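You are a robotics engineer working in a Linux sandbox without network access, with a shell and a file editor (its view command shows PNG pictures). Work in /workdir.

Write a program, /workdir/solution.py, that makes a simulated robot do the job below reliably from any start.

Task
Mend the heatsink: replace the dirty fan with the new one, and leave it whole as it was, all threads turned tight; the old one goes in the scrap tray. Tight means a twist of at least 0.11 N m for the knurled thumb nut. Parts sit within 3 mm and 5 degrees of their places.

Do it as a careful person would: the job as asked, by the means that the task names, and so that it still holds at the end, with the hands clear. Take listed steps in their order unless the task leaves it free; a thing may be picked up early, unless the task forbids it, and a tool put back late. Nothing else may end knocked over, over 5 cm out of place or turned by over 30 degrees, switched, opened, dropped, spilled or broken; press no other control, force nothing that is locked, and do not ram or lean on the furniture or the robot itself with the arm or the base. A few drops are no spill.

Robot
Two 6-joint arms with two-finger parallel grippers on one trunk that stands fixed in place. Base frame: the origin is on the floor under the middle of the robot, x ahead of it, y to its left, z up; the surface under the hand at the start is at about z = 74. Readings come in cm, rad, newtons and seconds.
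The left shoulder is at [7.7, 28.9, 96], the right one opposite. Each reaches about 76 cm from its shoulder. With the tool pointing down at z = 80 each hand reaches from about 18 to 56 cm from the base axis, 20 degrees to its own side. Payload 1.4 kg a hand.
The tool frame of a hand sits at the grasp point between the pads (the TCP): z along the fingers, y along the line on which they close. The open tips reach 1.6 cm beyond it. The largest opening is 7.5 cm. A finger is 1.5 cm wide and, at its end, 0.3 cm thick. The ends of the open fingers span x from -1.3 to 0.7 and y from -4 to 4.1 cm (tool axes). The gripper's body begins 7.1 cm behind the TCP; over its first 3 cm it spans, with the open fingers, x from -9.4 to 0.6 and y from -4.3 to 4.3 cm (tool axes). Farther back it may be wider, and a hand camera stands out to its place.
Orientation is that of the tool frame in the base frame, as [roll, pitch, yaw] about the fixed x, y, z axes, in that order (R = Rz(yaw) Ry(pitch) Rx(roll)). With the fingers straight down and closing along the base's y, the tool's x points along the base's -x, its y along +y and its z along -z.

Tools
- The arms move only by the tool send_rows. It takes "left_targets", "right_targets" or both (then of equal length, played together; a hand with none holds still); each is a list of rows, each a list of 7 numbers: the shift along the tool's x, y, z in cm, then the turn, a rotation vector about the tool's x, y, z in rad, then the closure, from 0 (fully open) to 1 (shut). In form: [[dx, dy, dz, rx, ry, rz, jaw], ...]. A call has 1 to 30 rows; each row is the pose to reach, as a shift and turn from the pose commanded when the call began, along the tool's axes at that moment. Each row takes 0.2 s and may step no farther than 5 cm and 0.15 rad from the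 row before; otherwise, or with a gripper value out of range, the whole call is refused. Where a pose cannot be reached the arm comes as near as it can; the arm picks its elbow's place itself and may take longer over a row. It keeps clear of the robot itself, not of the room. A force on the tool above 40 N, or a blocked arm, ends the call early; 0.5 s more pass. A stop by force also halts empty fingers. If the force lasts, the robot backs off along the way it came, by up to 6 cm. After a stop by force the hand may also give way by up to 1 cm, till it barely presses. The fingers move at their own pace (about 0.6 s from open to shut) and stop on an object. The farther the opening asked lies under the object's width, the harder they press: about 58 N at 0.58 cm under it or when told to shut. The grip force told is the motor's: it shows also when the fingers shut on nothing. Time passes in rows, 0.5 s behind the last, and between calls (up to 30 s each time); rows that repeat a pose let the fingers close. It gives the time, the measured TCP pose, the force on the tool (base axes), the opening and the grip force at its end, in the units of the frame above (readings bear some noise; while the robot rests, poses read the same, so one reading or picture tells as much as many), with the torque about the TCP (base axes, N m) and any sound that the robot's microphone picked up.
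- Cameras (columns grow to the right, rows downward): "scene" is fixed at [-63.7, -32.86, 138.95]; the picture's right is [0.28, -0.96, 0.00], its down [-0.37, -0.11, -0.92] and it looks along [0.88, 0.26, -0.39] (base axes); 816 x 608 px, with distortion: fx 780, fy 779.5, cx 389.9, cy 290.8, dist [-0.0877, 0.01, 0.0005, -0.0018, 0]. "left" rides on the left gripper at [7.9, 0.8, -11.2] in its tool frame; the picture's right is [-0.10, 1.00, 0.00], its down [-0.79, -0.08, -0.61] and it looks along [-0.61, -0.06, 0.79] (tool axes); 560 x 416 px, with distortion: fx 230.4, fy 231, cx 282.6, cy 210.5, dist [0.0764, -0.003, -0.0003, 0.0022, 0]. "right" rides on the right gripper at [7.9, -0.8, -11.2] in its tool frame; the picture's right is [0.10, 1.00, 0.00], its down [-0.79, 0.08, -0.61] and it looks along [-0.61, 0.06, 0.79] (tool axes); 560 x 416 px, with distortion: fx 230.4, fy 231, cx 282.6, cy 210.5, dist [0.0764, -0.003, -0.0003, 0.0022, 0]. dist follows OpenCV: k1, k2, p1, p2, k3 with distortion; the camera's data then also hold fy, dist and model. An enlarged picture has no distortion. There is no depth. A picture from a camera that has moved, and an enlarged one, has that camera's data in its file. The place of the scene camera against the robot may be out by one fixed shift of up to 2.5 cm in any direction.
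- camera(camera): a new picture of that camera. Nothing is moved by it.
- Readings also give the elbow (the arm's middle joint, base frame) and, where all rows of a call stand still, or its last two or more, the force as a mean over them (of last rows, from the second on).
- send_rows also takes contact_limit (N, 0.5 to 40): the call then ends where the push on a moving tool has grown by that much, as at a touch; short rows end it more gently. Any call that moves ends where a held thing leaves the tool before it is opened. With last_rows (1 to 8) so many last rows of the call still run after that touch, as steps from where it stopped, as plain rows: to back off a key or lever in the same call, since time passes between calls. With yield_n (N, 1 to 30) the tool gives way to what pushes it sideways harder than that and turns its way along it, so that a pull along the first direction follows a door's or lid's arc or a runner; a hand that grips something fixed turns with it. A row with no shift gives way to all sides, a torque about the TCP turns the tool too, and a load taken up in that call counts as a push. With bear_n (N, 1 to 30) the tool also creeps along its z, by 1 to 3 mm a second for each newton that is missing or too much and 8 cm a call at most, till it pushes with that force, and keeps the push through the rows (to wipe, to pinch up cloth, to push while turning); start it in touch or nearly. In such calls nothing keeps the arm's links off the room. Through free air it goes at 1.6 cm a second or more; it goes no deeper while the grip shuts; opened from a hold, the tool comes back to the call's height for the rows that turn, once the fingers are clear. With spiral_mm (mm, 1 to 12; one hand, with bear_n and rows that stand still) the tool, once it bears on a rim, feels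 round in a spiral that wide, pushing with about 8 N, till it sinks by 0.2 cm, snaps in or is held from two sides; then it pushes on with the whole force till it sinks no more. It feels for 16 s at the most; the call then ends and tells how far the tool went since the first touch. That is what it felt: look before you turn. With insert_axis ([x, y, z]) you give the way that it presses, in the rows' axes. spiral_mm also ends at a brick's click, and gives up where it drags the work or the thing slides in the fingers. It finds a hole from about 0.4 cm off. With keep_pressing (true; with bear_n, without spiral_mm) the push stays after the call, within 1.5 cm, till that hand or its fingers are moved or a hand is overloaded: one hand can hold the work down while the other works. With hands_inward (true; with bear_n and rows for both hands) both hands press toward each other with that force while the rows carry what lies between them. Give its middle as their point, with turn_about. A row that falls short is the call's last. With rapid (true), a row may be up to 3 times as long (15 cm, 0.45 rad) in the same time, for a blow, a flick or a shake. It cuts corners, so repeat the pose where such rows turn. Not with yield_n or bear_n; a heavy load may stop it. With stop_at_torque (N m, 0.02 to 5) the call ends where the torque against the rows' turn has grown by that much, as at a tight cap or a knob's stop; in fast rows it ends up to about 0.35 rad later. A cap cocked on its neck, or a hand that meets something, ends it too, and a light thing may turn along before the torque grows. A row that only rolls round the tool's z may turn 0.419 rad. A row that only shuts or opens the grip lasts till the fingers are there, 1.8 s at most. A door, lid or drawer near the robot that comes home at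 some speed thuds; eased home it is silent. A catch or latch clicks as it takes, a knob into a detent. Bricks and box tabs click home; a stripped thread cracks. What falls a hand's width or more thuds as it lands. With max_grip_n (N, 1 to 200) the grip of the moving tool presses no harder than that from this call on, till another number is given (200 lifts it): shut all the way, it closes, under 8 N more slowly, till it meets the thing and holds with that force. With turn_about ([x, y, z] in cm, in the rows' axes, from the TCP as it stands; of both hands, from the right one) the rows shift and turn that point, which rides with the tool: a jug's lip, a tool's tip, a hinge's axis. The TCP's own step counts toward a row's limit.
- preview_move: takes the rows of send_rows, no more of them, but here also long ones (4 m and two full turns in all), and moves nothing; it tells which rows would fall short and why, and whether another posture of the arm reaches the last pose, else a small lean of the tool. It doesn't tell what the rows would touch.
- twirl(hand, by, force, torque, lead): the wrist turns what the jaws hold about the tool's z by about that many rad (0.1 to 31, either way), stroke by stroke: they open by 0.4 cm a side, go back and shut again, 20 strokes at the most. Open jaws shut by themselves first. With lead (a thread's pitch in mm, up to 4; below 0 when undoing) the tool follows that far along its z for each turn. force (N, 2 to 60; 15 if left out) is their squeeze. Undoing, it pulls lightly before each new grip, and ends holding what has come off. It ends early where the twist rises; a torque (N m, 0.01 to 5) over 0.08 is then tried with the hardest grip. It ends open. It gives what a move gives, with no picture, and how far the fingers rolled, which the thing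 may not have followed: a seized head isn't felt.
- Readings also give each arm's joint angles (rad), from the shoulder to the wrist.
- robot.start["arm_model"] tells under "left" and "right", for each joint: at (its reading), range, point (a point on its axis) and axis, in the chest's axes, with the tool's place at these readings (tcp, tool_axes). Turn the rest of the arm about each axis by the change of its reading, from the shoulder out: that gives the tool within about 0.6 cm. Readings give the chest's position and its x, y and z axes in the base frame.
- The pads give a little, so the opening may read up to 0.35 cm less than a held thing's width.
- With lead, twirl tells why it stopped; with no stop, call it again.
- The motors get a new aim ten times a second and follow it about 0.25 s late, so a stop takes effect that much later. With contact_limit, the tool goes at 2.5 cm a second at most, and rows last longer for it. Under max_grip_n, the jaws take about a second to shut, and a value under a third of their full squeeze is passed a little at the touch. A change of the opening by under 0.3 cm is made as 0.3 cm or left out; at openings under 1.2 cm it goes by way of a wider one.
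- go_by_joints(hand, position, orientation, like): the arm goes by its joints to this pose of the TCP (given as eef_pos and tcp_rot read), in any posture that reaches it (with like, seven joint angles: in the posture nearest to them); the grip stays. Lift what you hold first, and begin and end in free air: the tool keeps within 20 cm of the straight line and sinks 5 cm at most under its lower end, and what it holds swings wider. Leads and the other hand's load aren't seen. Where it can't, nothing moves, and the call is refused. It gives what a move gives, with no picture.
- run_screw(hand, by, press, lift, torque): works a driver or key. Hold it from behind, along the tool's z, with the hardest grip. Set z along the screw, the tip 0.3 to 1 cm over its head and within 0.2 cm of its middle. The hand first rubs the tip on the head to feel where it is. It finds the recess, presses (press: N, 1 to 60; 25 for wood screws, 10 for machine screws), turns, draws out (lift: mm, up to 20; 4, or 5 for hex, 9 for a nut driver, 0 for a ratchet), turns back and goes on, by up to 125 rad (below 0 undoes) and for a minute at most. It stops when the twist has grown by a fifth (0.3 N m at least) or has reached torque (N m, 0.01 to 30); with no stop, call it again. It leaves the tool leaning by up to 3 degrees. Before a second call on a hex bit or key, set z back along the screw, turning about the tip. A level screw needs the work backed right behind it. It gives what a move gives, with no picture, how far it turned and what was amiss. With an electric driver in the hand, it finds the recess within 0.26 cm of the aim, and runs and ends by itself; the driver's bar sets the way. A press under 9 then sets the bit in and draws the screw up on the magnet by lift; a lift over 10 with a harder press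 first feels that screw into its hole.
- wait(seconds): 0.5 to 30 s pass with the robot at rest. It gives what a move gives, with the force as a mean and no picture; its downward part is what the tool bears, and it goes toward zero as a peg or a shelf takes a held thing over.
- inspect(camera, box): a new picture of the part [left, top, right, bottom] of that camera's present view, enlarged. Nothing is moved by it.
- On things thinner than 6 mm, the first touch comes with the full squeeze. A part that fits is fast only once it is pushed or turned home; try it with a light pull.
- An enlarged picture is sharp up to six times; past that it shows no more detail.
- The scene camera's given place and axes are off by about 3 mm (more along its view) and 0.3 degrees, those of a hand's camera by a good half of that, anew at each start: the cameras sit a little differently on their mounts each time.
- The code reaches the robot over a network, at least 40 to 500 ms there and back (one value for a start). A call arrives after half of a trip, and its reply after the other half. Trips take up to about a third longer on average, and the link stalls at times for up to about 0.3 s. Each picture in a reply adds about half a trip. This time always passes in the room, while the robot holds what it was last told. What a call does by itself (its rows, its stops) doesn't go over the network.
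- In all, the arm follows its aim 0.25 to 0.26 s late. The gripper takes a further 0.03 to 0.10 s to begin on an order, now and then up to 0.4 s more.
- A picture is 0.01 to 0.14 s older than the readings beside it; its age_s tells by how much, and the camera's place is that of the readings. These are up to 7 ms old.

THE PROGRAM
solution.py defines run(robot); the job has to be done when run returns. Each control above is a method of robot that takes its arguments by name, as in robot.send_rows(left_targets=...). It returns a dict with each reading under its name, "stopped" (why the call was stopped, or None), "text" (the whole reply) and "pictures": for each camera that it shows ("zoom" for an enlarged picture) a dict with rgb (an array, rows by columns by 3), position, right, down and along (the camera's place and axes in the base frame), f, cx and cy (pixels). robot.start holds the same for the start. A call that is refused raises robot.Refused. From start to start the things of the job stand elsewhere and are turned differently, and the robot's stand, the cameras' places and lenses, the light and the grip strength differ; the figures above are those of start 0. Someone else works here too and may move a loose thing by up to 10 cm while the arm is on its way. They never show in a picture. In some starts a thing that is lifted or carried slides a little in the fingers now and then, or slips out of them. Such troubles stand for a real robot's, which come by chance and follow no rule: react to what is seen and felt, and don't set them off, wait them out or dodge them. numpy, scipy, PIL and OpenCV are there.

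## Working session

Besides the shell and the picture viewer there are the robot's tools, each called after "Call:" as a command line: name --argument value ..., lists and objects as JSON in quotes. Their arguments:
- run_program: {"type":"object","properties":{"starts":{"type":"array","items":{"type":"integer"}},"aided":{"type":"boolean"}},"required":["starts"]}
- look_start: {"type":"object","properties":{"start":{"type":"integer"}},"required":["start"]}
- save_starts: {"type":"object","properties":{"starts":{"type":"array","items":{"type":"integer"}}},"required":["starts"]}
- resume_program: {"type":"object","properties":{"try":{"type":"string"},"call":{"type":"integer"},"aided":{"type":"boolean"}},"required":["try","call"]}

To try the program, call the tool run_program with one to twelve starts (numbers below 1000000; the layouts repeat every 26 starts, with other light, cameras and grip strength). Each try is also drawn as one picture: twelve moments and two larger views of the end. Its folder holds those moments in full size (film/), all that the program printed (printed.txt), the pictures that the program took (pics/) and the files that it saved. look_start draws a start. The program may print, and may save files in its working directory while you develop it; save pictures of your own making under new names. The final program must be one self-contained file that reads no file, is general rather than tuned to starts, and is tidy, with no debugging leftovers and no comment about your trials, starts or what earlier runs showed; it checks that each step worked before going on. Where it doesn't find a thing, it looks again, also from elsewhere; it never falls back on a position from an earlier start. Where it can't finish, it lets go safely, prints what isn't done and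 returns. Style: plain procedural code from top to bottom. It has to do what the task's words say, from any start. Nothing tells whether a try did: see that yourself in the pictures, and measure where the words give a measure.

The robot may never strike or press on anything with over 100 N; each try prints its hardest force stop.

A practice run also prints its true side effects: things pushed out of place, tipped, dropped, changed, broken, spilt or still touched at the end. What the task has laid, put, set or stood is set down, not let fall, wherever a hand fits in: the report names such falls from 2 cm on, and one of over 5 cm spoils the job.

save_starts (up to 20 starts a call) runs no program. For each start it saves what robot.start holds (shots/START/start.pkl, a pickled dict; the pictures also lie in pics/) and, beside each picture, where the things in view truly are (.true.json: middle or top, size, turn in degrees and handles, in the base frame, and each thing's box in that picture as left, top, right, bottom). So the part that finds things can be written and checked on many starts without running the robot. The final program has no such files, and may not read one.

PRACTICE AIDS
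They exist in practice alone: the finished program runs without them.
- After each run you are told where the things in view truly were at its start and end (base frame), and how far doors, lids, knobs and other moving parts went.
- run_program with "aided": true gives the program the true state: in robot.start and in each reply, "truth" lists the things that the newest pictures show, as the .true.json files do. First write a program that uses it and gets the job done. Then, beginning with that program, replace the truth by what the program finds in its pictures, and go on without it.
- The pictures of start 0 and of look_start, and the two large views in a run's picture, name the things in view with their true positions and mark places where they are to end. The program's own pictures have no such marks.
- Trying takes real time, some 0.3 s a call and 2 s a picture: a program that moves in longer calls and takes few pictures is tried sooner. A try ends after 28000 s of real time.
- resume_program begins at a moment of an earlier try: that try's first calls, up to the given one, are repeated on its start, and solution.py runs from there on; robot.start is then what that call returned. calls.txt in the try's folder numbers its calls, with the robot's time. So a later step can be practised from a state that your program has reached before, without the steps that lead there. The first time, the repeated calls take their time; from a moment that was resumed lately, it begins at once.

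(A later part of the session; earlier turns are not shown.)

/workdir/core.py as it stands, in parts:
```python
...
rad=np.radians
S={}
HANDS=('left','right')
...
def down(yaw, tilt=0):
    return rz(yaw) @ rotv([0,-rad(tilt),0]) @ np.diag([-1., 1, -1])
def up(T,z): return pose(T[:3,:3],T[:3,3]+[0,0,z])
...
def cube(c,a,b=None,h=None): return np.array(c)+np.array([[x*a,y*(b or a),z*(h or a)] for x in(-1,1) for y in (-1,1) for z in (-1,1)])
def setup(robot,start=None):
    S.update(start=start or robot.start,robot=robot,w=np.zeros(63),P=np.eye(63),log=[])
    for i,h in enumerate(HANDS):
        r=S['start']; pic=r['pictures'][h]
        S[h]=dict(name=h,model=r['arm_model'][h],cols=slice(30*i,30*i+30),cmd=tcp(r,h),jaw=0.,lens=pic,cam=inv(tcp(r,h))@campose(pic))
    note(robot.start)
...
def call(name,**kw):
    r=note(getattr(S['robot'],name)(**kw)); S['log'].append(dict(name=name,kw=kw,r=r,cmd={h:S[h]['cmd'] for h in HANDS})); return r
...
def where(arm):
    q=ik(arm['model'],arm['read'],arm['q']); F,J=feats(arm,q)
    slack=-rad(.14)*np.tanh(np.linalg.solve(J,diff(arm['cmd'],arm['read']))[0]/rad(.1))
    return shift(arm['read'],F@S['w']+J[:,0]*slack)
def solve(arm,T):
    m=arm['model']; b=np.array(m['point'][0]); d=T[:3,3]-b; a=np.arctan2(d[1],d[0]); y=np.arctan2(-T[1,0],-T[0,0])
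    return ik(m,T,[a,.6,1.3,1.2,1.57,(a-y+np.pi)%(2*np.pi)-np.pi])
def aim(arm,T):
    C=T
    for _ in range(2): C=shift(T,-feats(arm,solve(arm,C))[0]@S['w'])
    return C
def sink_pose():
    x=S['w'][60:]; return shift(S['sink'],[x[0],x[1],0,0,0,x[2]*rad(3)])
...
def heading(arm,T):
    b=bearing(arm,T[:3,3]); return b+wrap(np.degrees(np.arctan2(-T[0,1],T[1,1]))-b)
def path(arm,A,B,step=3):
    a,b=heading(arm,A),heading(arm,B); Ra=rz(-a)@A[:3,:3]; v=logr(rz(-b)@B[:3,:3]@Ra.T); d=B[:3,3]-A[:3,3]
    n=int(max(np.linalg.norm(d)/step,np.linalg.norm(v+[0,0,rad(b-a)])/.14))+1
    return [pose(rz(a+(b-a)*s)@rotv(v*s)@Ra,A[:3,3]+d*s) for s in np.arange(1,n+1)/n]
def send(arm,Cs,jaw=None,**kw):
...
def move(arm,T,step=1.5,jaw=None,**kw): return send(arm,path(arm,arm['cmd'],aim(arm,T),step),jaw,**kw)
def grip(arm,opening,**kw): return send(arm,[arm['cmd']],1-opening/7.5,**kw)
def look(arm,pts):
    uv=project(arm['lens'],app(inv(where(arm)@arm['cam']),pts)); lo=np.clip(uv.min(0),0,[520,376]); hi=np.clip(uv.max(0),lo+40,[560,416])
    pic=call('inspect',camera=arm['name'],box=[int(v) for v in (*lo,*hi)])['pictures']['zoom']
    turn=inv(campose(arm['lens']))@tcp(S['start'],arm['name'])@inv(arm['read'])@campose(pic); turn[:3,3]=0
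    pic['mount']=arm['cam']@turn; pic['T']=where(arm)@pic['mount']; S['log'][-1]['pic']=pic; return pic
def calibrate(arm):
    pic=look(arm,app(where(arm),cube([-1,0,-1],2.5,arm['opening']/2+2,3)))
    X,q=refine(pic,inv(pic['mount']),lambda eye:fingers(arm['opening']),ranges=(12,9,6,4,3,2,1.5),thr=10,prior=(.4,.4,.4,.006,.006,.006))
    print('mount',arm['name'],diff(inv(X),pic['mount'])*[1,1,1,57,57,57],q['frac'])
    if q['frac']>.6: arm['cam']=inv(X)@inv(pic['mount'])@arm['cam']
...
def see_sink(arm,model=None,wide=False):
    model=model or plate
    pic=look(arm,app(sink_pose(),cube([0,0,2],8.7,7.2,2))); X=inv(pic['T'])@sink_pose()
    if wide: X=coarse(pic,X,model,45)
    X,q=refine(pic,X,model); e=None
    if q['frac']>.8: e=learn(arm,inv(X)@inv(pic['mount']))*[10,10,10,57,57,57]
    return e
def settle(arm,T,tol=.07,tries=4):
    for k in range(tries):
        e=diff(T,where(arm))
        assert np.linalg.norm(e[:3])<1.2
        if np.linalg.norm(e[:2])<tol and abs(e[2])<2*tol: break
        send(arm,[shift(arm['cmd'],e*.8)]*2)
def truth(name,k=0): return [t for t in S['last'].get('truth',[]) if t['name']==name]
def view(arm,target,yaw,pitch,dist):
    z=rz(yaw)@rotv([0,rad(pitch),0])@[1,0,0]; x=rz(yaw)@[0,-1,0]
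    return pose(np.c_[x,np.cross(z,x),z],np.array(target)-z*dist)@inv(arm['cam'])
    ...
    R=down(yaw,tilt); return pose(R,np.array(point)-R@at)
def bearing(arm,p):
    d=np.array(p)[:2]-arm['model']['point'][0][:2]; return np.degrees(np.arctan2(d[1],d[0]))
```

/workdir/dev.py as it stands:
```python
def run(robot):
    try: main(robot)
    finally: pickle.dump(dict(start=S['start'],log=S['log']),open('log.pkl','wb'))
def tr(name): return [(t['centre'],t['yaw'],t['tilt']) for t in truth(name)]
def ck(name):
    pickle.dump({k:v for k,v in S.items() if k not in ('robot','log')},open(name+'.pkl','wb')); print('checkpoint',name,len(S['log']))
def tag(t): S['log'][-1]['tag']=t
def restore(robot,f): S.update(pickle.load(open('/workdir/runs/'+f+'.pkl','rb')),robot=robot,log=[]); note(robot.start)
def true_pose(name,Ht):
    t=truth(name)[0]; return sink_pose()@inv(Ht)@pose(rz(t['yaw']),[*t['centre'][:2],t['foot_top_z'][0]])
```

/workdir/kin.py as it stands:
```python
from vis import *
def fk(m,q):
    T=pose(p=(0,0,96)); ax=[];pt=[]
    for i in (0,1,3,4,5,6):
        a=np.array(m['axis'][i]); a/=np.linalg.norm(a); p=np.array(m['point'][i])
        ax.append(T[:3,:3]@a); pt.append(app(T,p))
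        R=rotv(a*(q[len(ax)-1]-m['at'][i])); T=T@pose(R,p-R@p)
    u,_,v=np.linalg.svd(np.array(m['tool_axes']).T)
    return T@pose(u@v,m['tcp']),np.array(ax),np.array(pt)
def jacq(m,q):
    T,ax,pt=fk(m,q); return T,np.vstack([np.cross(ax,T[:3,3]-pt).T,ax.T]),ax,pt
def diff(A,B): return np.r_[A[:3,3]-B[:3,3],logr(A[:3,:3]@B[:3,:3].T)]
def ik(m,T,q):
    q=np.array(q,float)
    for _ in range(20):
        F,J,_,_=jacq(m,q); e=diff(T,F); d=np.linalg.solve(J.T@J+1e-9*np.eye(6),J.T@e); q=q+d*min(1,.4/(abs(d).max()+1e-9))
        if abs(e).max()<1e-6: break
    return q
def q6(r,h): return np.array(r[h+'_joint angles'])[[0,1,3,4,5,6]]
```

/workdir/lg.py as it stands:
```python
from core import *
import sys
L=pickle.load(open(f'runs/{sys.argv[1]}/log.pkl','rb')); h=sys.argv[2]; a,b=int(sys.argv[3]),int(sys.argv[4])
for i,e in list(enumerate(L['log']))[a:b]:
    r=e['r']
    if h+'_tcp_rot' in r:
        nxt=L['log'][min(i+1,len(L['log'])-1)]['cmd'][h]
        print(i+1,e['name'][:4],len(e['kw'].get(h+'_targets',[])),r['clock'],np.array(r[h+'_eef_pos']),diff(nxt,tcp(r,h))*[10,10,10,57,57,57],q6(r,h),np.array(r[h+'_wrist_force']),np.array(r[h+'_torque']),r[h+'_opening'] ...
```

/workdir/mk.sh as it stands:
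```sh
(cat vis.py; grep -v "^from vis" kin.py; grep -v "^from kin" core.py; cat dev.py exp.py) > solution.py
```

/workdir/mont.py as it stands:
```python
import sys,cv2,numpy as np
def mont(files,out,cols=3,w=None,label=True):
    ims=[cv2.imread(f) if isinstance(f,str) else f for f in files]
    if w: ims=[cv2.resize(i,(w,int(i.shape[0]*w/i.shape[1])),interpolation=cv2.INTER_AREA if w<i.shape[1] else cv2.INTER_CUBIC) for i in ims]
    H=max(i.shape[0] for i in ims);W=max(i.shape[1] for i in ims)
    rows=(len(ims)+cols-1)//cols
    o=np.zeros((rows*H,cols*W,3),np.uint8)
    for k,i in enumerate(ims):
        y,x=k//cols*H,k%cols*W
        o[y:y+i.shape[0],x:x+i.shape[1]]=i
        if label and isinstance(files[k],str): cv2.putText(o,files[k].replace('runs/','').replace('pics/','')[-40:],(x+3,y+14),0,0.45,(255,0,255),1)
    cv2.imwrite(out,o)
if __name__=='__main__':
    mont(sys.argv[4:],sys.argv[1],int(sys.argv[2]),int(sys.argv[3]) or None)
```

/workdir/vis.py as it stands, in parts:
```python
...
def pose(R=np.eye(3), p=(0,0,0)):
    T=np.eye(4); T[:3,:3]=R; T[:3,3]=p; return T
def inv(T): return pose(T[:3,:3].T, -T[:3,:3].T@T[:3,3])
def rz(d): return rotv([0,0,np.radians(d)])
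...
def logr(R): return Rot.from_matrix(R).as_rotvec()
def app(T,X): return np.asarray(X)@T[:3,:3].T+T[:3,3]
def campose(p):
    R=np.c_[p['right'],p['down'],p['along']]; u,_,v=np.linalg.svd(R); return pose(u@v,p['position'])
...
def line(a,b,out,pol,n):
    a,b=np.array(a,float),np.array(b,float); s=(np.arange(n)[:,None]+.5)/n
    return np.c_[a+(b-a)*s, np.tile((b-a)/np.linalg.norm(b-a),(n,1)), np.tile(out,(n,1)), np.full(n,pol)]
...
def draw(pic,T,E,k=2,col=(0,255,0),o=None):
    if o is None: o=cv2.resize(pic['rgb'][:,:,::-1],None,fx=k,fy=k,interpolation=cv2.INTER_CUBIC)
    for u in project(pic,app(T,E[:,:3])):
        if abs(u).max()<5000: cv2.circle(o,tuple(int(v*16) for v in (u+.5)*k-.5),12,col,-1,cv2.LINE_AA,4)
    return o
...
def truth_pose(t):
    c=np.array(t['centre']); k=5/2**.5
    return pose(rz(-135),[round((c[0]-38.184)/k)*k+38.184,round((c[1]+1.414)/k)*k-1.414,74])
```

```bash
cd /workdir; cat > tags.py <<'E'
import sys,pickle,cv2
from mont import mont
L=pickle.load(open(f'runs/{sys.argv[1]}/log.pkl','rb'))['log']
if len(sys.argv)==2: print(' '.join(f"{i+1}:{e['tag']}" for i,e in enumerate(L) if 'tag' in e))
else:
    ims=[]
    for k in sys.argv[4:]:
        e=L[int(k)-1]; im=e['pic']['rgb'][:,:,::-1].copy(); cv2.putText(im,k+' '+e.get('tag',''),(4,16),0,.55,(255,0,255),1); ims.append(im)
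    mont(ims,'m1.png',int(sys.argv[2]),int(sys.argv[3]))
E
python3 tags.py 018_start3; python3 lg.py 018_start3 right 12 45 | cut -c1-175
```

```text
5:wire guard stack 7:wire guard stack 9:wire guard stack 11:wire guard stack 13:wire guard stack 22:wire guard gripped 24:wire guard hand 30:wire guard hover 32:wire guard peck 39:wire guard hover 41:wire guard peck 48:wire guard hover 50:wire guard peck 57:wire guard hover 59:wire guard peck 66:wire guard hover 68:wire guard peck 73:wire guard hand 76:wire guard rest 79:wire guard rest 81:wire guard rest 83:wire guard rest 85:wire guard rest 87:wire guard rest 93:dust filter stack 95:dust filter stack 97:dust filter stack 99:dust filter stack 101:dust filter stack 110:dust filter gripped 112:dust filter hand 118:dust filter hover 120:dust filter peck 127:dust filter hover 129:dust filter peck 136:dust filter hover 138:dust filter peck 144:dust filter hover 146:dust filter peck 153:dust filter hover 155:dust filter peck 160:dust filter hand 163:dust filter rest 166:dust filter rest 168:dust filter rest 170:dust filter rest 172:dust filter rest 174:dust filter rest 178:dirty stack 180:dirty stack 182:dirty stack 184:dirty stack 186:dirty stack
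15 send 9 551.0 [41.82 -4.31 85.17] [-1.91  0.43 -3.11 -0.43  0.24  0.02] [ 0.63  0.73  1.32  0.92  1.56 -0.13] [ 0.6 -0.2  1.3] [ 0.01  0.02 -0.02] 7.49 
17 send 2 552.9 [41.59 -4.29 84.78] [-1.23  1.   -1.59 -0.48  0.42 -0.01] [ 0.64  0.73  1.33  0.9   1.57 -0.13] [-0.7 -0.7  0.2] [-0.03  0.08  0.  ] 7.49 
18 send 2 554.3 [41.54 -4.34 84.73] [-0.58  2.25 -0.3  -0.48  0.15 -0.07] [ 0.64  0.74  1.32  0.91  1.56 -0.13] [-1.6 -1.3 -0.4] [ 0.01  0.02 -0.01] 7.49 
19 send 2 555.7 [41.61 -4.13 84.81] [-0.79  1.28  0.02 -0.29  0.26 -0.16] [ 0.64  0.74  1.31  0.92  1.57 -0.13] [-3.4 -3.4 -1.2] [ 0.06 -0.02  0.07] 7.49 
20 send 2 557.0 [41.6  -4.14 84.8 ] [-0.72  0.84  0.67 -0.18  0.19 -0.22] [ 0.64  0.74  1.31  0.92  1.57 -0.13] [-1.2  0.   0.3] [0.01 0.01 0.03] 7.49 
21 send 1 559.1 [41.63 -4.22 84.78] [-1.02  1.64  0.87  0.02  0.38 -0.52] [ 0.64  0.74  1.32  0.92  1.57 -0.13] [ 3.5  3.  -0.5] [-0.06  0.04  0.11] 5.92 
23 send 13 561.9 [41.63 -4.35 85.12] [0. 0. 0. 0. 0. 0.] [ 0.64  0.74  1.3   0.94  1.57 -0.13] [ 0.4 -0.3  0.2] [ 0.   -0.02  0.01] 5.56 stopped in row 4 (right hand): the hel
26 send 2 564.6 [41.6  -4.34 85.31] [ 0.62  0.35  4.45  0.43 -0.24 -0.11] [ 0.64  0.74  1.3   0.94  1.57 -0.13] [-1.4 -0.1 -0.5] [ 0.04 -0.02  0.03] 5.56 
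27 send 2 565.9 [41.7  -4.33 85.8 ] [ 0.57  0.09  4.35  0.6  -0.38 -0.21] [ 0.64  0.74  1.29  0.95  1.57 -0.13] [ 2.6  2.1 -0.6] [ 0.01 -0.03  0.02] 5.56 
28 send 2 567.4 [41.65 -4.33 85.89] [ 1.38 -0.36  4.32  0.42 -0.37 -0.13] [ 0.63  0.73  1.3   0.95  1.56 -0.13] [-4.6 -3.2 -0.8] [ 0.   -0.1   0.05] 5.56 
29 send 2 568.7 [41.73 -4.44 85.94] [ 1.39  0.27  3.99  0.21 -0.35 -0.06] [ 0.63  0.73  1.3   0.95  1.56 -0.13] [1.2 1.7 0. ] [-0.04 -0.04 -0.01] 5.56 
31 send 8 572.0 [41.61 -4.33 85.22] [ 0.63  0.42 -3.04 -0.38  0.16  0.04] [ 0.63  0.73  1.32  0.92  1.56 -0.13] [0.2 0.2 0. ] [-0.03  0.04  0.02] 5.56 
33 send 9 575.3 [41.63 -4.43 86.89] [ 0.88  1.    4.68  0.03 -0.26  0.04] [ 0.63  0.72  1.27  0.99  1.56 -0.13] [ 2.1  1.8 -0.8] [-0.01  0.02  0.  ] 5.56 
35 send 2 577.3 [41.76 -4.25 86.82] [-0.11  0.44 -2.46 -0.3  -0.1   0.03] [ 0.63  0.72  1.27  0.98  1.56 -0.13] [-0.2  0.1  0.4] [-0.01  0.03  0.03] 5.56 
36 send 2 578.5 [41.63 -4.27 86.  ] [ 0.39  0.63 -1.49 -0.28 -0.32  0.01] [ 0.64  0.73  1.29  0.96  1.56 -0.13] [-5.2 -3.2  0.3] [ 0.02 -0.06  0.02] 5.56 
37 send 2 579.9 [41.74 -4.19 85.82] [-0.64  0.12 -0.35 -0.5  -0.11 -0.03] [ 0.64  0.73  1.3   0.94  1.57 -0.13] [1.1 1.4 0.5] [0.   0.03 0.03] 5.56 
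38 send 2 581.3 [41.64 -4.27 85.87] [-0.45  0.61 -0.03 -0.41 -0.12 -0.05] [ 0.64  0.73  1.29  0.95  1.57 -0.13] [ 0.9  0.5 -0.6] [ 0.01 -0.01  0.  ] 5.56 
40 send 5 583.9 [41.66 -4.29 85.29] [ 0.21 -0.11 -3.67 -0.02  0.1  -0.16] [ 0.64  0.73  1.31  0.93  1.57 -0.13] [1.  0.2 0.6] [ 0.01  0.   -0.01] 5.56 
42 send 9 587.2 [41.61 -4.39 86.84] [ 1.15  0.49  5.24  0.51 -0.6  -0.07] [ 0.64  0.73  1.25  1.    1.57 -0.13] [-4.  -3.2 -1.8] [ 0.05 -0.07  0.02] 5.56 
44 send 2 589.1 [41.74 -4.35 86.54] [ 0.77  0.19  0.8   0.18 -0.13 -0.07] [ 0.63  0.72  1.29  0.96  1.57 -0.13] [0.6 0.1 0.2] [-0.02  0.03 -0.03] 5.56 
45 send 2 590.4 [41.71 -4.36 86.25] [ 1.05  0.11 -1.22 -0.01  0.13 -0.12] [ 0.63  0.72  1.3   0.95  1.57 -0.13] [-0.5 -0.8 -0.4] [ 0.02 -0.03  0.06] 5.56 
```

```bash
cd /workdir; python3 tags.py 018_start3 3 620 5 11 22 57 68 73 81 85 93
```

```text
(no output)
```

View /workdir/m1.png

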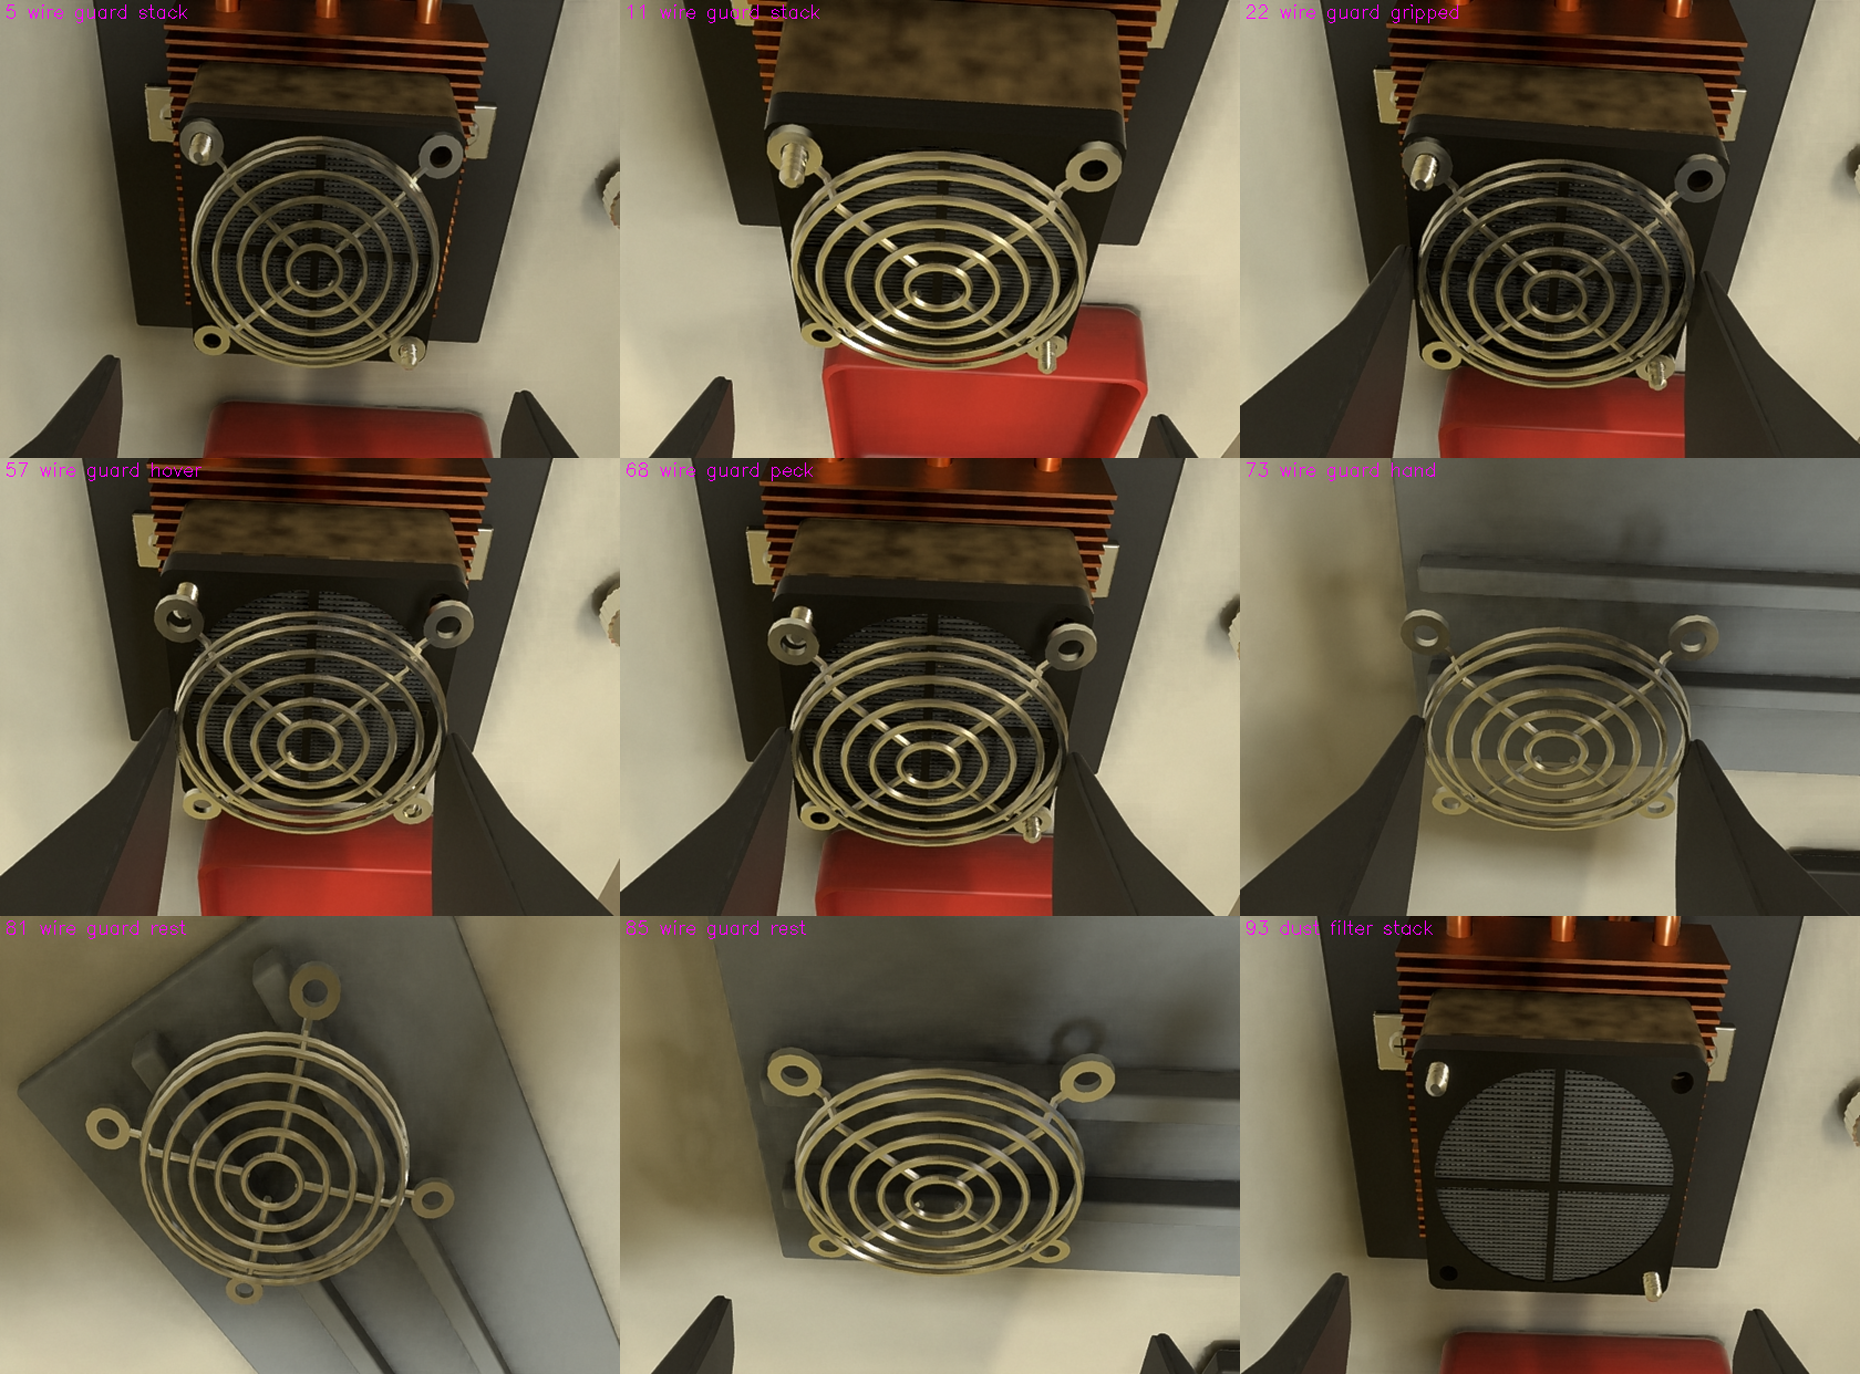

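```bash
cd /workdir; python3 - <<'E'
from core import *
d=pickle.load(open('shots/0/start.pkl','rb')); p=d['pictures']['scene']; T=campose(p)
def ray(u,v):
    x=cv2.undistortPoints(np.array([[[u,v]]],float),np.array([[p['f'],0,p['cx']],[0,p['fy'],p['cy']],[0,0,1]]),np.array(p['dist']))[0,0]; return T[:3,:3]@[*x,1]
for (u,v),b in (((552,505),(6,-30)),((66,415),(6,30))):
    r=ray(u,v); s=(np.array(b)-T[:2,3])@r[:2]/(r[:2]@r[:2]); print(T[:3,3]+s*r)
for z in (84,86,88):
    print(z,[ (T[:3,3]+ray(u,v)*(z-T[2,3])/ray(u,v)[2])[:2] for u,v in ((258,416),(677,467),(682,600),(0,470))])
E
python3 tags.py 018_start3 3 520 112 160 168 178 184 186
```

```text
[  6.01 -30.34  85.85]
[ 5.36 30.69 86.62]
84 [array([16.29,  9.09]), array([ 19.7 , -44.11]), array([ -2.78, -43.83]), array([-4.2, 33.5])]
86 [array([13.38,  7.56]), array([ 16.67, -43.7 ]), array([ -5.  , -43.43]), array([-6.37, 31.09])]
88 [array([10.46,  6.04]), array([ 13.63, -43.29]), array([ -7.22, -43.03]), array([-8.54, 28.67])]
```

View /workdir/m1.png

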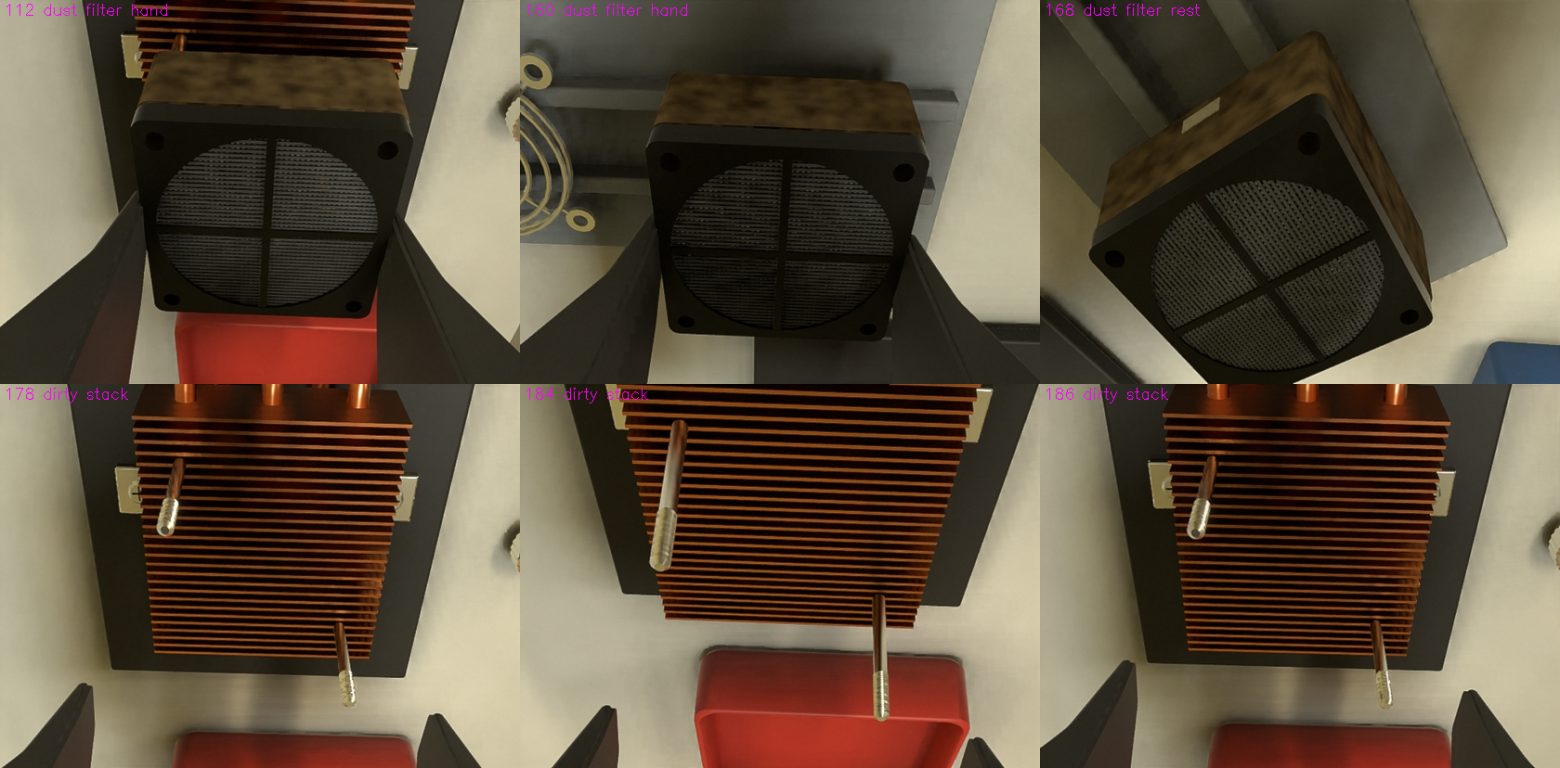

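```bash
cd /workdir; python3 - <<'E'
from core import *
from mont import mont
import json,glob
for s in range(26):
    T={}
    for f in glob.glob(f'shots/{s}/**/*.true.json',recursive=True):
        j=json.load(open(f)); j=j if isinstance(j,list) else j.get('things',j)
        for t in j: T[t['name']]=t
    H=truth_pose(T['copper heatsink']); l=T.get('leaflet'); c=app(inv(H),l['centre'])
    print(s,H[:2,3].round(0),T['new fan']['centre'][:2],int(T['new fan']['yaw'])%90,'leaf',c[:2].round(0),int(l['yaw']),end=' | ' if s%2==0 else '\n')
ims=[]
for s in (4,9,11,22):
    d=pickle.load(open(f'shots/{s}/start.pkl','rb')); p=d['pictures']['right']; X=inv(campose(p)); o=None
    for x,col in ((12,(0,255,0)),(14,(0,0,255)),(16,(255,0,0))): o=draw(p,X,line((x,-30,86),(x,0,86),(1,0,0),1,40),2,col,o)
    ims.append(o[:330]); print(d['right_eef_pos'])
mont(ims,'m1.png',2,800)
E
```

```text
0 [38. -1.] [20.5, -9.7] 3 leaf [ 8. 37.] -141 | Traceback (most recent call last):
  File "<stdin>", line 9, in <module>
TypeError: 'NoneType' object is not subscriptable
```

View /workdir/m1.png

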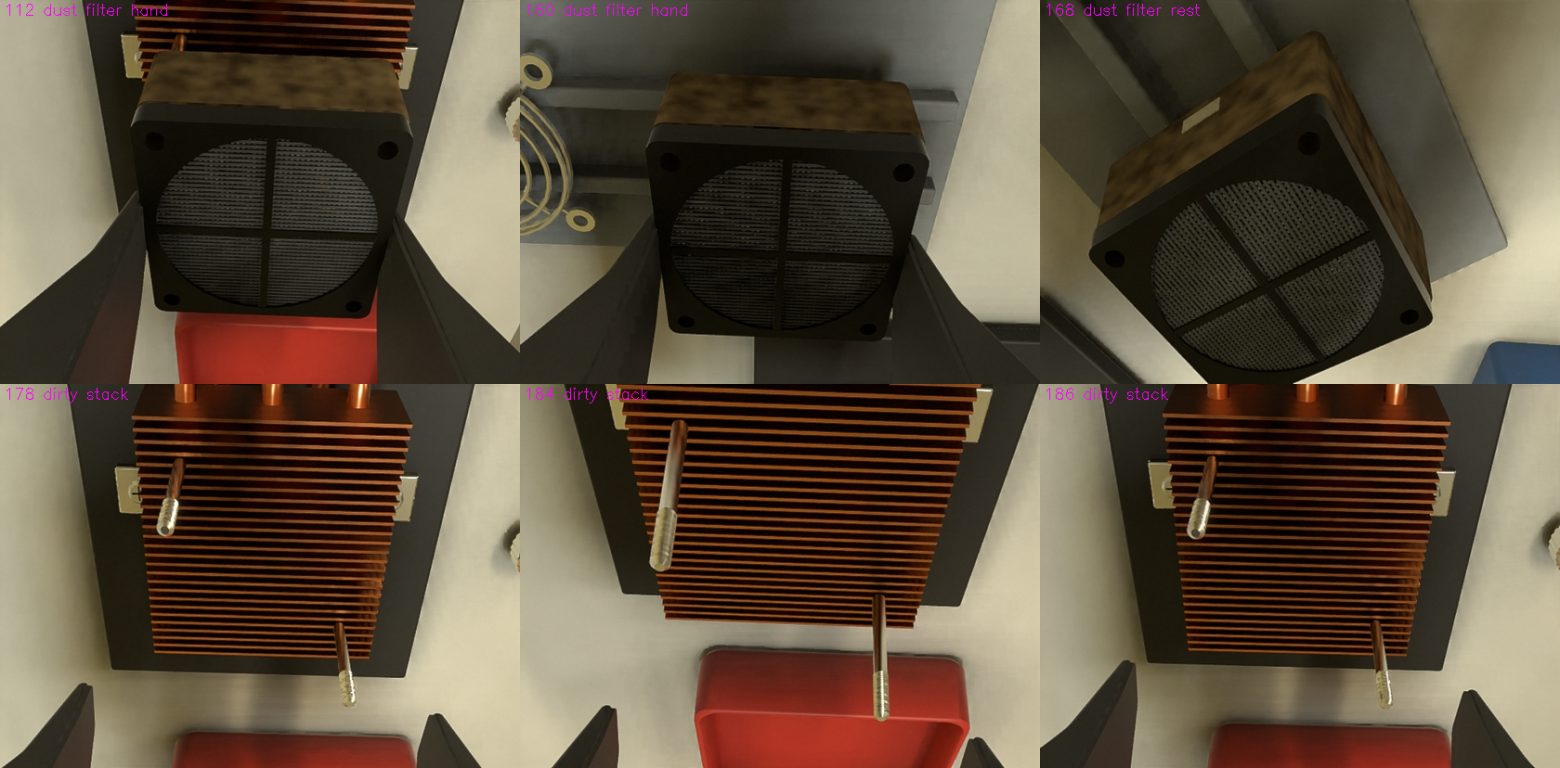

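```bash
cd /workdir; python3 - <<'E'
from core import *
from mont import mont
import json,glob
for s in range(26):
    T={}
    for f in glob.glob(f'shots/{s}/**/*.true.json',recursive=True):
        j=json.load(open(f)); j=j if isinstance(j,list) else j.get('things',j)
        for t in j: T[t['name']]=t
    H=truth_pose(T['copper heatsink']); l=T.get('leaflet',dict(centre=[0,0,0],yaw=0)); c=app(inv(H),l['centre'])
    print(s,H[:2,3].round(0),T['new fan']['centre'][:2],int(T['new fan']['yaw'])%90,'leaf',c[:2].round(0),int(l['yaw']),end=' | ' if s%2==0 else '\n')
ims=[]
for s in (4,9,11,22):
    d=pickle.load(open(f'shots/{s}/start.pkl','rb')); p=d['pictures']['right']; X=inv(campose(p)); o=None
    for x,col in ((12,(0,255,0)),(14,(0,0,255)),(16,(255,0,0))): o=draw(p,X,line((x,-30,86),(x,0,86),(1,0,0),1,40),2,col,o)
    ims.append(o[:230]); print(d['right_eef_pos'])
mont(ims,'m1.png',2,800)
E
```

```text
0 [38. -1.] [20.5, -9.7] 3 leaf [ 8. 37.] -141 | 1 [49.  9.] [29.9, 1.9] 8 leaf [ 41. -28.] 0
2 [49.  9.] [32.8, 0.5] 69 leaf [ 41. -28.] 0 | 3 [42. -5.] [22.9, -13.7] 8 leaf [-2. 38.] -130
4 [ 49. -12.] [29.0, -19.4] 32 leaf [ 26. -43.] 0 | 5 [45. -1.] [29.7, -9.4] 71 leaf [ 4. 33.] -135
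6 [38. -1.] [23.5, -5.9] 35 leaf [ 26. -28.] 0 | 7 [38. -1.] [19.5, -11.9] 64 leaf [ 26. -28.] 0
8 [42.  2.] [25.4, -2.7] 65 leaf [-9. 34.] -143 | 9 [45. -8.] [26.9, -15.5] 41 leaf [ 26. -38.] 0
10 [45.  6.] [30.5, 0.9] 31 leaf [ 36. -28.] 0 | 11 [ 49. -12.] [33.5, -15.9] 44 leaf [ 26. -43.] 0
12 [38. -1.] [21.1, -5.9] 22 leaf [-9. 34.] -126 | 13 [45. -8.] [30.8, -13.4] 56 leaf [ 6. 35.] -143
14 [45.  6.] [24.2, -5.7] 21 leaf [ 36. -28.] 0 | 15 [ 45. -16.] [27.5, -21.1] 41 leaf [ 2. 35.] -131
16 [38. -1.] [20.7, -7.3] 50 leaf [-10.  34.] -125 | 17 [45. -1.] [27.9, -5.2] 39 leaf [ 31. -33.] 0
18 [ 42. -12.] [21.6, -22.0] 26 leaf [-14.  21.] -131 | 19 [45. -1.] [27.3, -12.2] 47 leaf [10. 34.] -140
20 [45. -8.] [27.8, -17.3] 42 leaf [ 26. -38.] 0 | 21 [38. -1.] [23.2, -7.6] 49 leaf [-2. 30.] -135
22 [45.  6.] [25.2, -4.7] 52 leaf [ 36. -28.] 0 | 23 [ 45. -16.] [29.1, -18.4] 39 leaf [11. 34.] -124
24 [ 42. -12.] [25.3, -19.1] 23 leaf [-3. 35.] -129 | 25 [42. -5.] [20.6, -14.1] 1 leaf [-1. 35.] -136
[27.72, -18.75, 101.62]
[29.17, -16.44, 103.1]
[27.94, -18.31, 101.85]
[26.16, -8.13, 98.5]
```

View /workdir/m1.png

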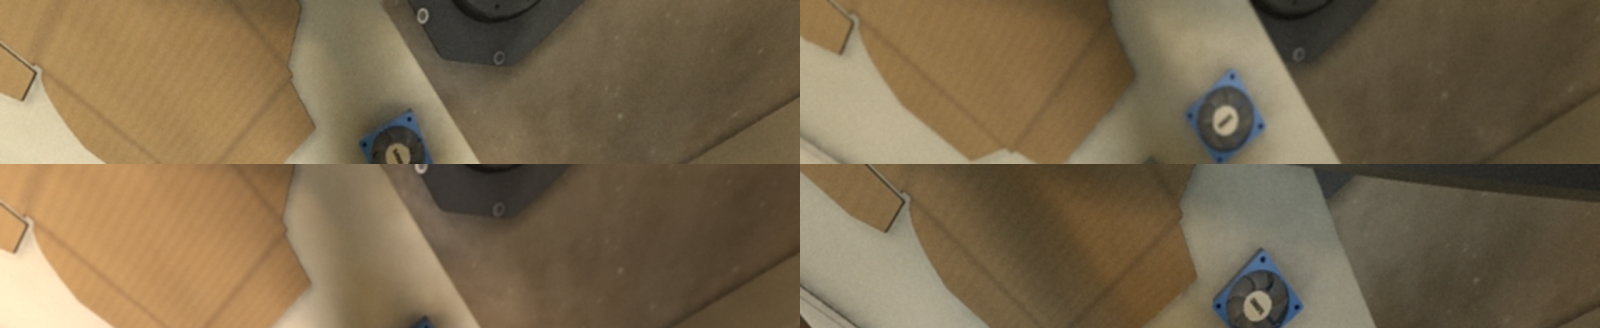

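```bash
cd /workdir; python3 - <<'E'
s=open('core.py').read()
a=s.index("def view("); b=s.index("def bearing(")
s=s[:a]+s[b:]
s=s.replace("jaw=0.,lens=pic","jaw=0.,load=None,known=False,lens=pic").replace("P=np.eye(63),","P=np.eye(63),things={},")
s+='''
SIZE={'new fan':(3,3,2.5),'dirty fan':(3,3,2.5),'filter':(3,3,.7),'guard':(3,3,.8),'nut':(.9,.9,2),'tray':(6.5,6,3.5),'rest':(4.5,9,1.2)}
def pinch(point,yaw,tilt):
    t=rad(tilt); low=max(1.58*np.cos(t)+.7*np.sin(t),1.5*np.cos(t)-.45*np.sin(t))
    return pose(down(yaw,tilt),np.array(point)+rz(yaw)@[-.12-.01*tilt,0,low])
def yaw_of(T): return np.degrees(np.arctan2(T[1,0],T[0,0]))
def on_sink(x,y,z): return app(sink_pose(),[x,y,z])
def hull(width):
    P=[(x,s*(width/2+t),z) for s in (-1,1) for x,z,t in ((.7,1.55,.3),(-.45,1.45,.3),(.7,0,.4),(-1.65,0,.4),(.7,-2.2,1),(-3.6,-2.2,1),(.7,-4.7,2),(-3,-4.7,2),(-6.2,-4.7,2))]
    P+=[(x,y,z) for x in (-9.4,-7,-4.4,-2,.6) for y in (-4.6,-2.3,0,2.3,4.6) for z in (-7.1,-11)]
    return np.array(P+[(x,y,z) for x,z in ((3.5,-12),(6.2,-12.3),(9.6,-9.7),(11.3,-11.9)) for y in (-3,0,3)])
def lift(T,points,skip=(),gap=.8):
    H=sink_pose(); P=app(T,points); need=0
    boxes=[(pose(p=(0,0,74)),(15,45,12))]+[(t['pose'],SIZE[t['kind']]) for n,t in S['things'].items() if n not in skip and t['free']]
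    if 'sink' not in skip: boxes+=[(H,(8,6.5,1)),(H,(6,4.2,5.8)),(H,(3.4,3.4,11.6))]
    for B,(a,b,h) in boxes:
        L=app(inv(B),P); m=(abs(L[:,0])<a+gap)&(abs(L[:,1])<b+gap)
        if m.any(): need=max(need,h+gap-L[m,2].min())
    return need
def margin(arm,T):
    q=solve(arm,T); R=np.array(arm['model']['range'])[[0,1,3,4,5,6]]
    if abs(diff(fk(arm['model'],q)[0],T)).max()>1e-3: return -1
    return min(((q-R[:,0])*[1,1,.6,1,1,1]).min(),((R[:,1]-q)*[1,1,1,2,1,1.5]).min())
def effort(arm,T,width,skip,rise):
    m=min(margin(arm,T),margin(arm,up(T,rise))); hit=lift(T,hull(width),skip)
    return 100*(m<.12)+30*(hit>0)+10*hit+10*max(0,.45-m)+abs(heading(arm,T)-bearing(arm,T[:3,3]))/150
def choose(stations,options,width,hands=HANDS,tilts=(8,0,16,24,31,37,-10)):
    plans=[]
    for h in hands:
        for tilt in tilts:
            cost=[{y:effort(S[h],pinch(p,y,tilt),width,skip,rise) for y in {o[i] for o in options}} for i,(p,skip,rise) in enumerate(stations)]
            plans+=[(sum(c[y] for c,y in zip(cost,o))+abs(tilt-8)/15,h,tilt,o) for o in options]
    c,h,tilt,o=min(plans); print('plan',round(c,1),h,tilt,np.round(o)); return S[h],tilt,o
def travel(arm,T,jaw=None):
    A=where(arm); pts=hull(max(arm['opening'],7.5*(1-(arm['jaw'] if jaw is None else jaw))))
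    if arm['load'] is not None:
        a,b,h=SIZE[S['things'][arm['load']]['kind']]; pts=np.vstack([pts,app(arm['held'],cube([0,0,h/2],a,b,h/2))])
    Ts=[A]+path(arm,A,T,1.5); z=np.array([X[2,3]+lift(X,pts,gap=1.5) for X in Ts])
    z=np.maximum(z,np.maximum(np.r_[z[1:],0],np.r_[0,z[:-1]])); z=np.minimum(np.maximum.accumulate(z),np.maximum.accumulate(z[::-1])[::-1])
    Ts=[up(X,h-X[2,3]) for X,h in zip(Ts,z)]
    Cs=[aim(arm,X) for X in Ts[:1]*2+Ts+[T]]
    return send(arm,[C for A,B in zip([arm['cmd']]+Cs,Cs) for C in path(arm,A,B,1.8)],jaw)
def use(arm):
    other=S['left' if arm['name']=='right' else 'right']; home=pose(down(0),[27,37 if other['name']=='left' else -37,102])
    if np.linalg.norm(where(other)[:3,3]-home[:3,3])>4: travel(other,home)
    if not arm['known']:
        b=bearing(arm,on_sink(0,0,0))
        for k,(dy,z) in enumerate(((0,17),(-65,15),(65,15),(0,13))):
            tilt=min((0,12,24,34),key=lambda t:effort(arm,pinch(on_sink(0,0,z),b+dy,t),7.5,(),0)+abs(t-(24 if k==3 else 0))/15)
            travel(arm,pinch(on_sink(0,0,z),b+dy,tilt),0)
            if k==0: calibrate(arm)
            print('see',see_sink(arm,wide=k<2))
        arm['known']=True
'''
open('core.py','w').write(s)
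E
cat > exp.py <<'E'
NAMES={'new fan':'new fan','dirty fan':'dirty fan','filter':'dust filter','guard':'wire guard','tray':'scrap tray','rest':'ribbed parts rest'}
def shots(arm,p,yaw,tilt,t,r=3.8):
    for dy,z in ((-50,6),(50,5),(0,3)):
        T=pinch(p+[0,0,z],yaw+dy,tilt)
        if margin(arm,T)>.1: travel(arm,T); look(arm,cube(p-[0,0,.5],r,r,1.5)); tag(t)
def main(robot):
    setup(robot); th=S['things']
    S['sink']=Ht=truth_pose(truth('copper heatsink')[0])
    for n in ('new fan','tray','rest'):
        if truth(NAMES[n]): th[n]=dict(kind=n,pose=true_pose(NAMES[n],Ht),free=True)
    th['rest']=dict(kind='rest',pose=Ht@pose(p=(16,9.5,0)),free=True); th['tray']=dict(kind='tray',pose=Ht@pose(p=(-18.5,-2,0)),free=True)
    Y=[yaw_of(Ht)+90*k for k in range(4)]
    for sg in (1,-1):
        nut=lambda z=0:on_sink(2.5*sg,2.5*sg,10.2+z)
        arm=max((S[h] for h in HANDS),key=lambda a:min(margin(a,pinch(nut(2),bearing(a,nut())+d,13)) for d in (-60,0,60))); use(arm)
        b=bearing(arm,nut()); y0,y1=b-100,b+100
        def arc(a,b,z,n=26): return [aim(arm,pinch(nut(z),y,13)) for y in np.linspace(a,b,n+1)[1:]]
        travel(arm,pinch(nut(2),y0,13),1-3.6/7.5); see_sink(arm)
        for k in range(12):
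            z=min(.42,.039*k)
            send(arm,[aim(arm,pinch(nut(z+u),y0,13)) for u in (1,.6,.3,0,0)]); see_sink(arm); settle(arm,pinch(nut(z),y0,13),tol=.15)
            if k%3==0: look(arm,cube(nut(z),1.7)); tag('nutstud')
            grip(arm,0,max_grip_n=25); send(arm,arc(y0,y1,z))
            if k<11: grip(arm,3.6); send(arm,[aim(arm,pinch(nut(z+u),y1,13)) for u in (.7,1.4)]+arc(y1,y0,z+1.4))
        name='nut%d'%(sg>0); th[name]=dict(kind='nut',free=False); arm['load']=name; arm['held']=inv(where(arm))@pose(p=nut(z-1.05))
        move(arm,pinch(nut(z+1.5),y1,13),.3); look(arm,cube(nut(1.5),1.7)); tag('nuthand')
        for y in (b+30,b-40): move(arm,pinch(nut(z+1),y,13)); see_sink(arm); look(arm,cube(nut(1),1.7)); tag('nuthand')
        p=on_sink(4*sg,-9.7,0); _,_,(y,)=choose([(p+[0,0,1.05],(),4)],[(b+d,) for d in range(-90,91,15)],3.6,[arm['name']],[13])
        travel(arm,pinch(p+[0,0,3],y,13)); look(arm,cube(p+[0,0,3],1.7)); tag('nuthand')
        move(arm,pinch(p+[0,0,.85],y,13),.25); grip(arm,3.6); arm['load']=None; look(arm,cube(p+[0,0,1],1.7)); tag('nuttable'); th[name].update(pose=pose(p=p),free=True)
        move(arm,pinch(p+[0,0,4],y,13)); shots(arm,p+[0,0,1.5],y,13,'nuttable',2); print(tr('knurled thumb nut'))
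    ck('nutsoff')
    for name,zb,zg,spot in (('guard',9,.25,(16,13,1.2)),('filter',8.3,.23,(16,5,1.2)),('dirty fan',5.8,.9,(-18.5,-2,.4))):
        arm,tilt,(y0,y1)=choose([(on_sink(0,0,zb+zg),('sink',),11-zb),(on_sink(*spot)+[0,0,zg],('rest','tray'),4.5)],[(y,y) for y in Y] if zb>6 else [(y,u) for y in Y for u in Y],7.5); use(arm)
        G=lambda z=0:pinch(on_sink(0,0,zb+zg+z),y0,tilt)
        travel(arm,G(12.5-zb),0); see_sink(arm); shots(arm,on_sink(0,0,9),y0,tilt,name+' stack'); see_sink(arm); move(arm,G(),.4); see_sink(arm); settle(arm,G(),.05); e=diff(where(arm),G())*10
        grip(arm,0,max_grip_n=15); look(arm,cube(on_sink(0,0,zb+1),3.8,3.8,1.5)); tag(name+' gripped'); print(name,arm['opening'],e[:3])
        th[name]=dict(kind=name,free=False); arm['load']=name; arm['held']=inv(where(arm))@sink_pose()@pose(p=(0,0,zb))
        r=move(arm,G(11-zb),.25); see_sink(arm); look(arm,app(where(arm)@arm['held'],cube([0,0,1],3.8,3.8,1.5))); tag(name+' hand'); print(r['stopped'],tr(NAMES[name]),tr('dirty fan'))
        P=lambda z:pinch(on_sink(*spot)+[0,0,zg+z],y1,tilt)
        travel(arm,P(3 if zb>6 else 4.5)); look(arm,app(where(arm)@arm['held'],cube([0,0,1],3.8,3.8,1.5))); tag(name+' hand'); move(arm,P(-.2),.25); grip(arm,7.5); arm['load']=None; print(tr(NAMES[name]))
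        th[name].update(pose=sink_pose()@pose(p=spot),free=True); move(arm,P(4.5)); shots(arm,on_sink(*spot)+[0,0,1.5],y1,tilt,name+' rest')
    ck('bare')
    N=th['new fan']['pose']=sink_pose()@inv(Ht)@th['new fan']['pose']
    arm,tilt,(y0,y1)=choose([(N[:3,3]+[0,0,.9],('new fan',),4),(on_sink(0,0,6.7),('sink',),5)],[(yaw_of(N)+90*k,y) for k in range(4) for y in Y],7.5); use(arm)
    G=lambda z=0:pinch(N[:3,3]+[0,0,.9+z],y0,tilt)
    travel(arm,G(5),0); shots(arm,N[:3,3]+[0,0,2],y0,tilt,'new table'); move(arm,G(),.4); settle(arm,G(),.1); grip(arm,0,max_grip_n=15); print(arm['opening'])
    th['new fan']['free']=False; arm['load']='new fan'; arm['held']=inv(where(arm))@N; move(arm,G(3),.4)
    look(arm,app(where(arm)@arm['held'],cube([0,0,1],3.8,3.8,1.5))); tag('new hand')
    travel(arm,pinch(on_sink(0,0,11.5),y1,tilt)); see_sink(arm); look(arm,app(where(arm)@arm['held'],cube([0,0,1],3.8,3.8,1.5))); tag('new hand'); print(tr('new fan'))
    ck('hover')
    travel(arm,pinch([30,0,95],0,-10)); call('camera',camera=arm['name'])
    for z in (75,78,81,84,87):
        for yaw in (0,):
            A=inv(arm['cmd']); Cs=[pose(down(yaw),[x,0,z]) for x in np.arange(32,12,-1.)]
            r=robot.preview_move(**{arm['name']+'_targets':[[*map(float,(A@C)[:3,3]),*map(float,logr((A@C)[:3,:3])),1.] for C in Cs]}); print(z,r['text'][:250])
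E
sh mk.sh; python3 -c "import solution"
```

```text
(no output)
```

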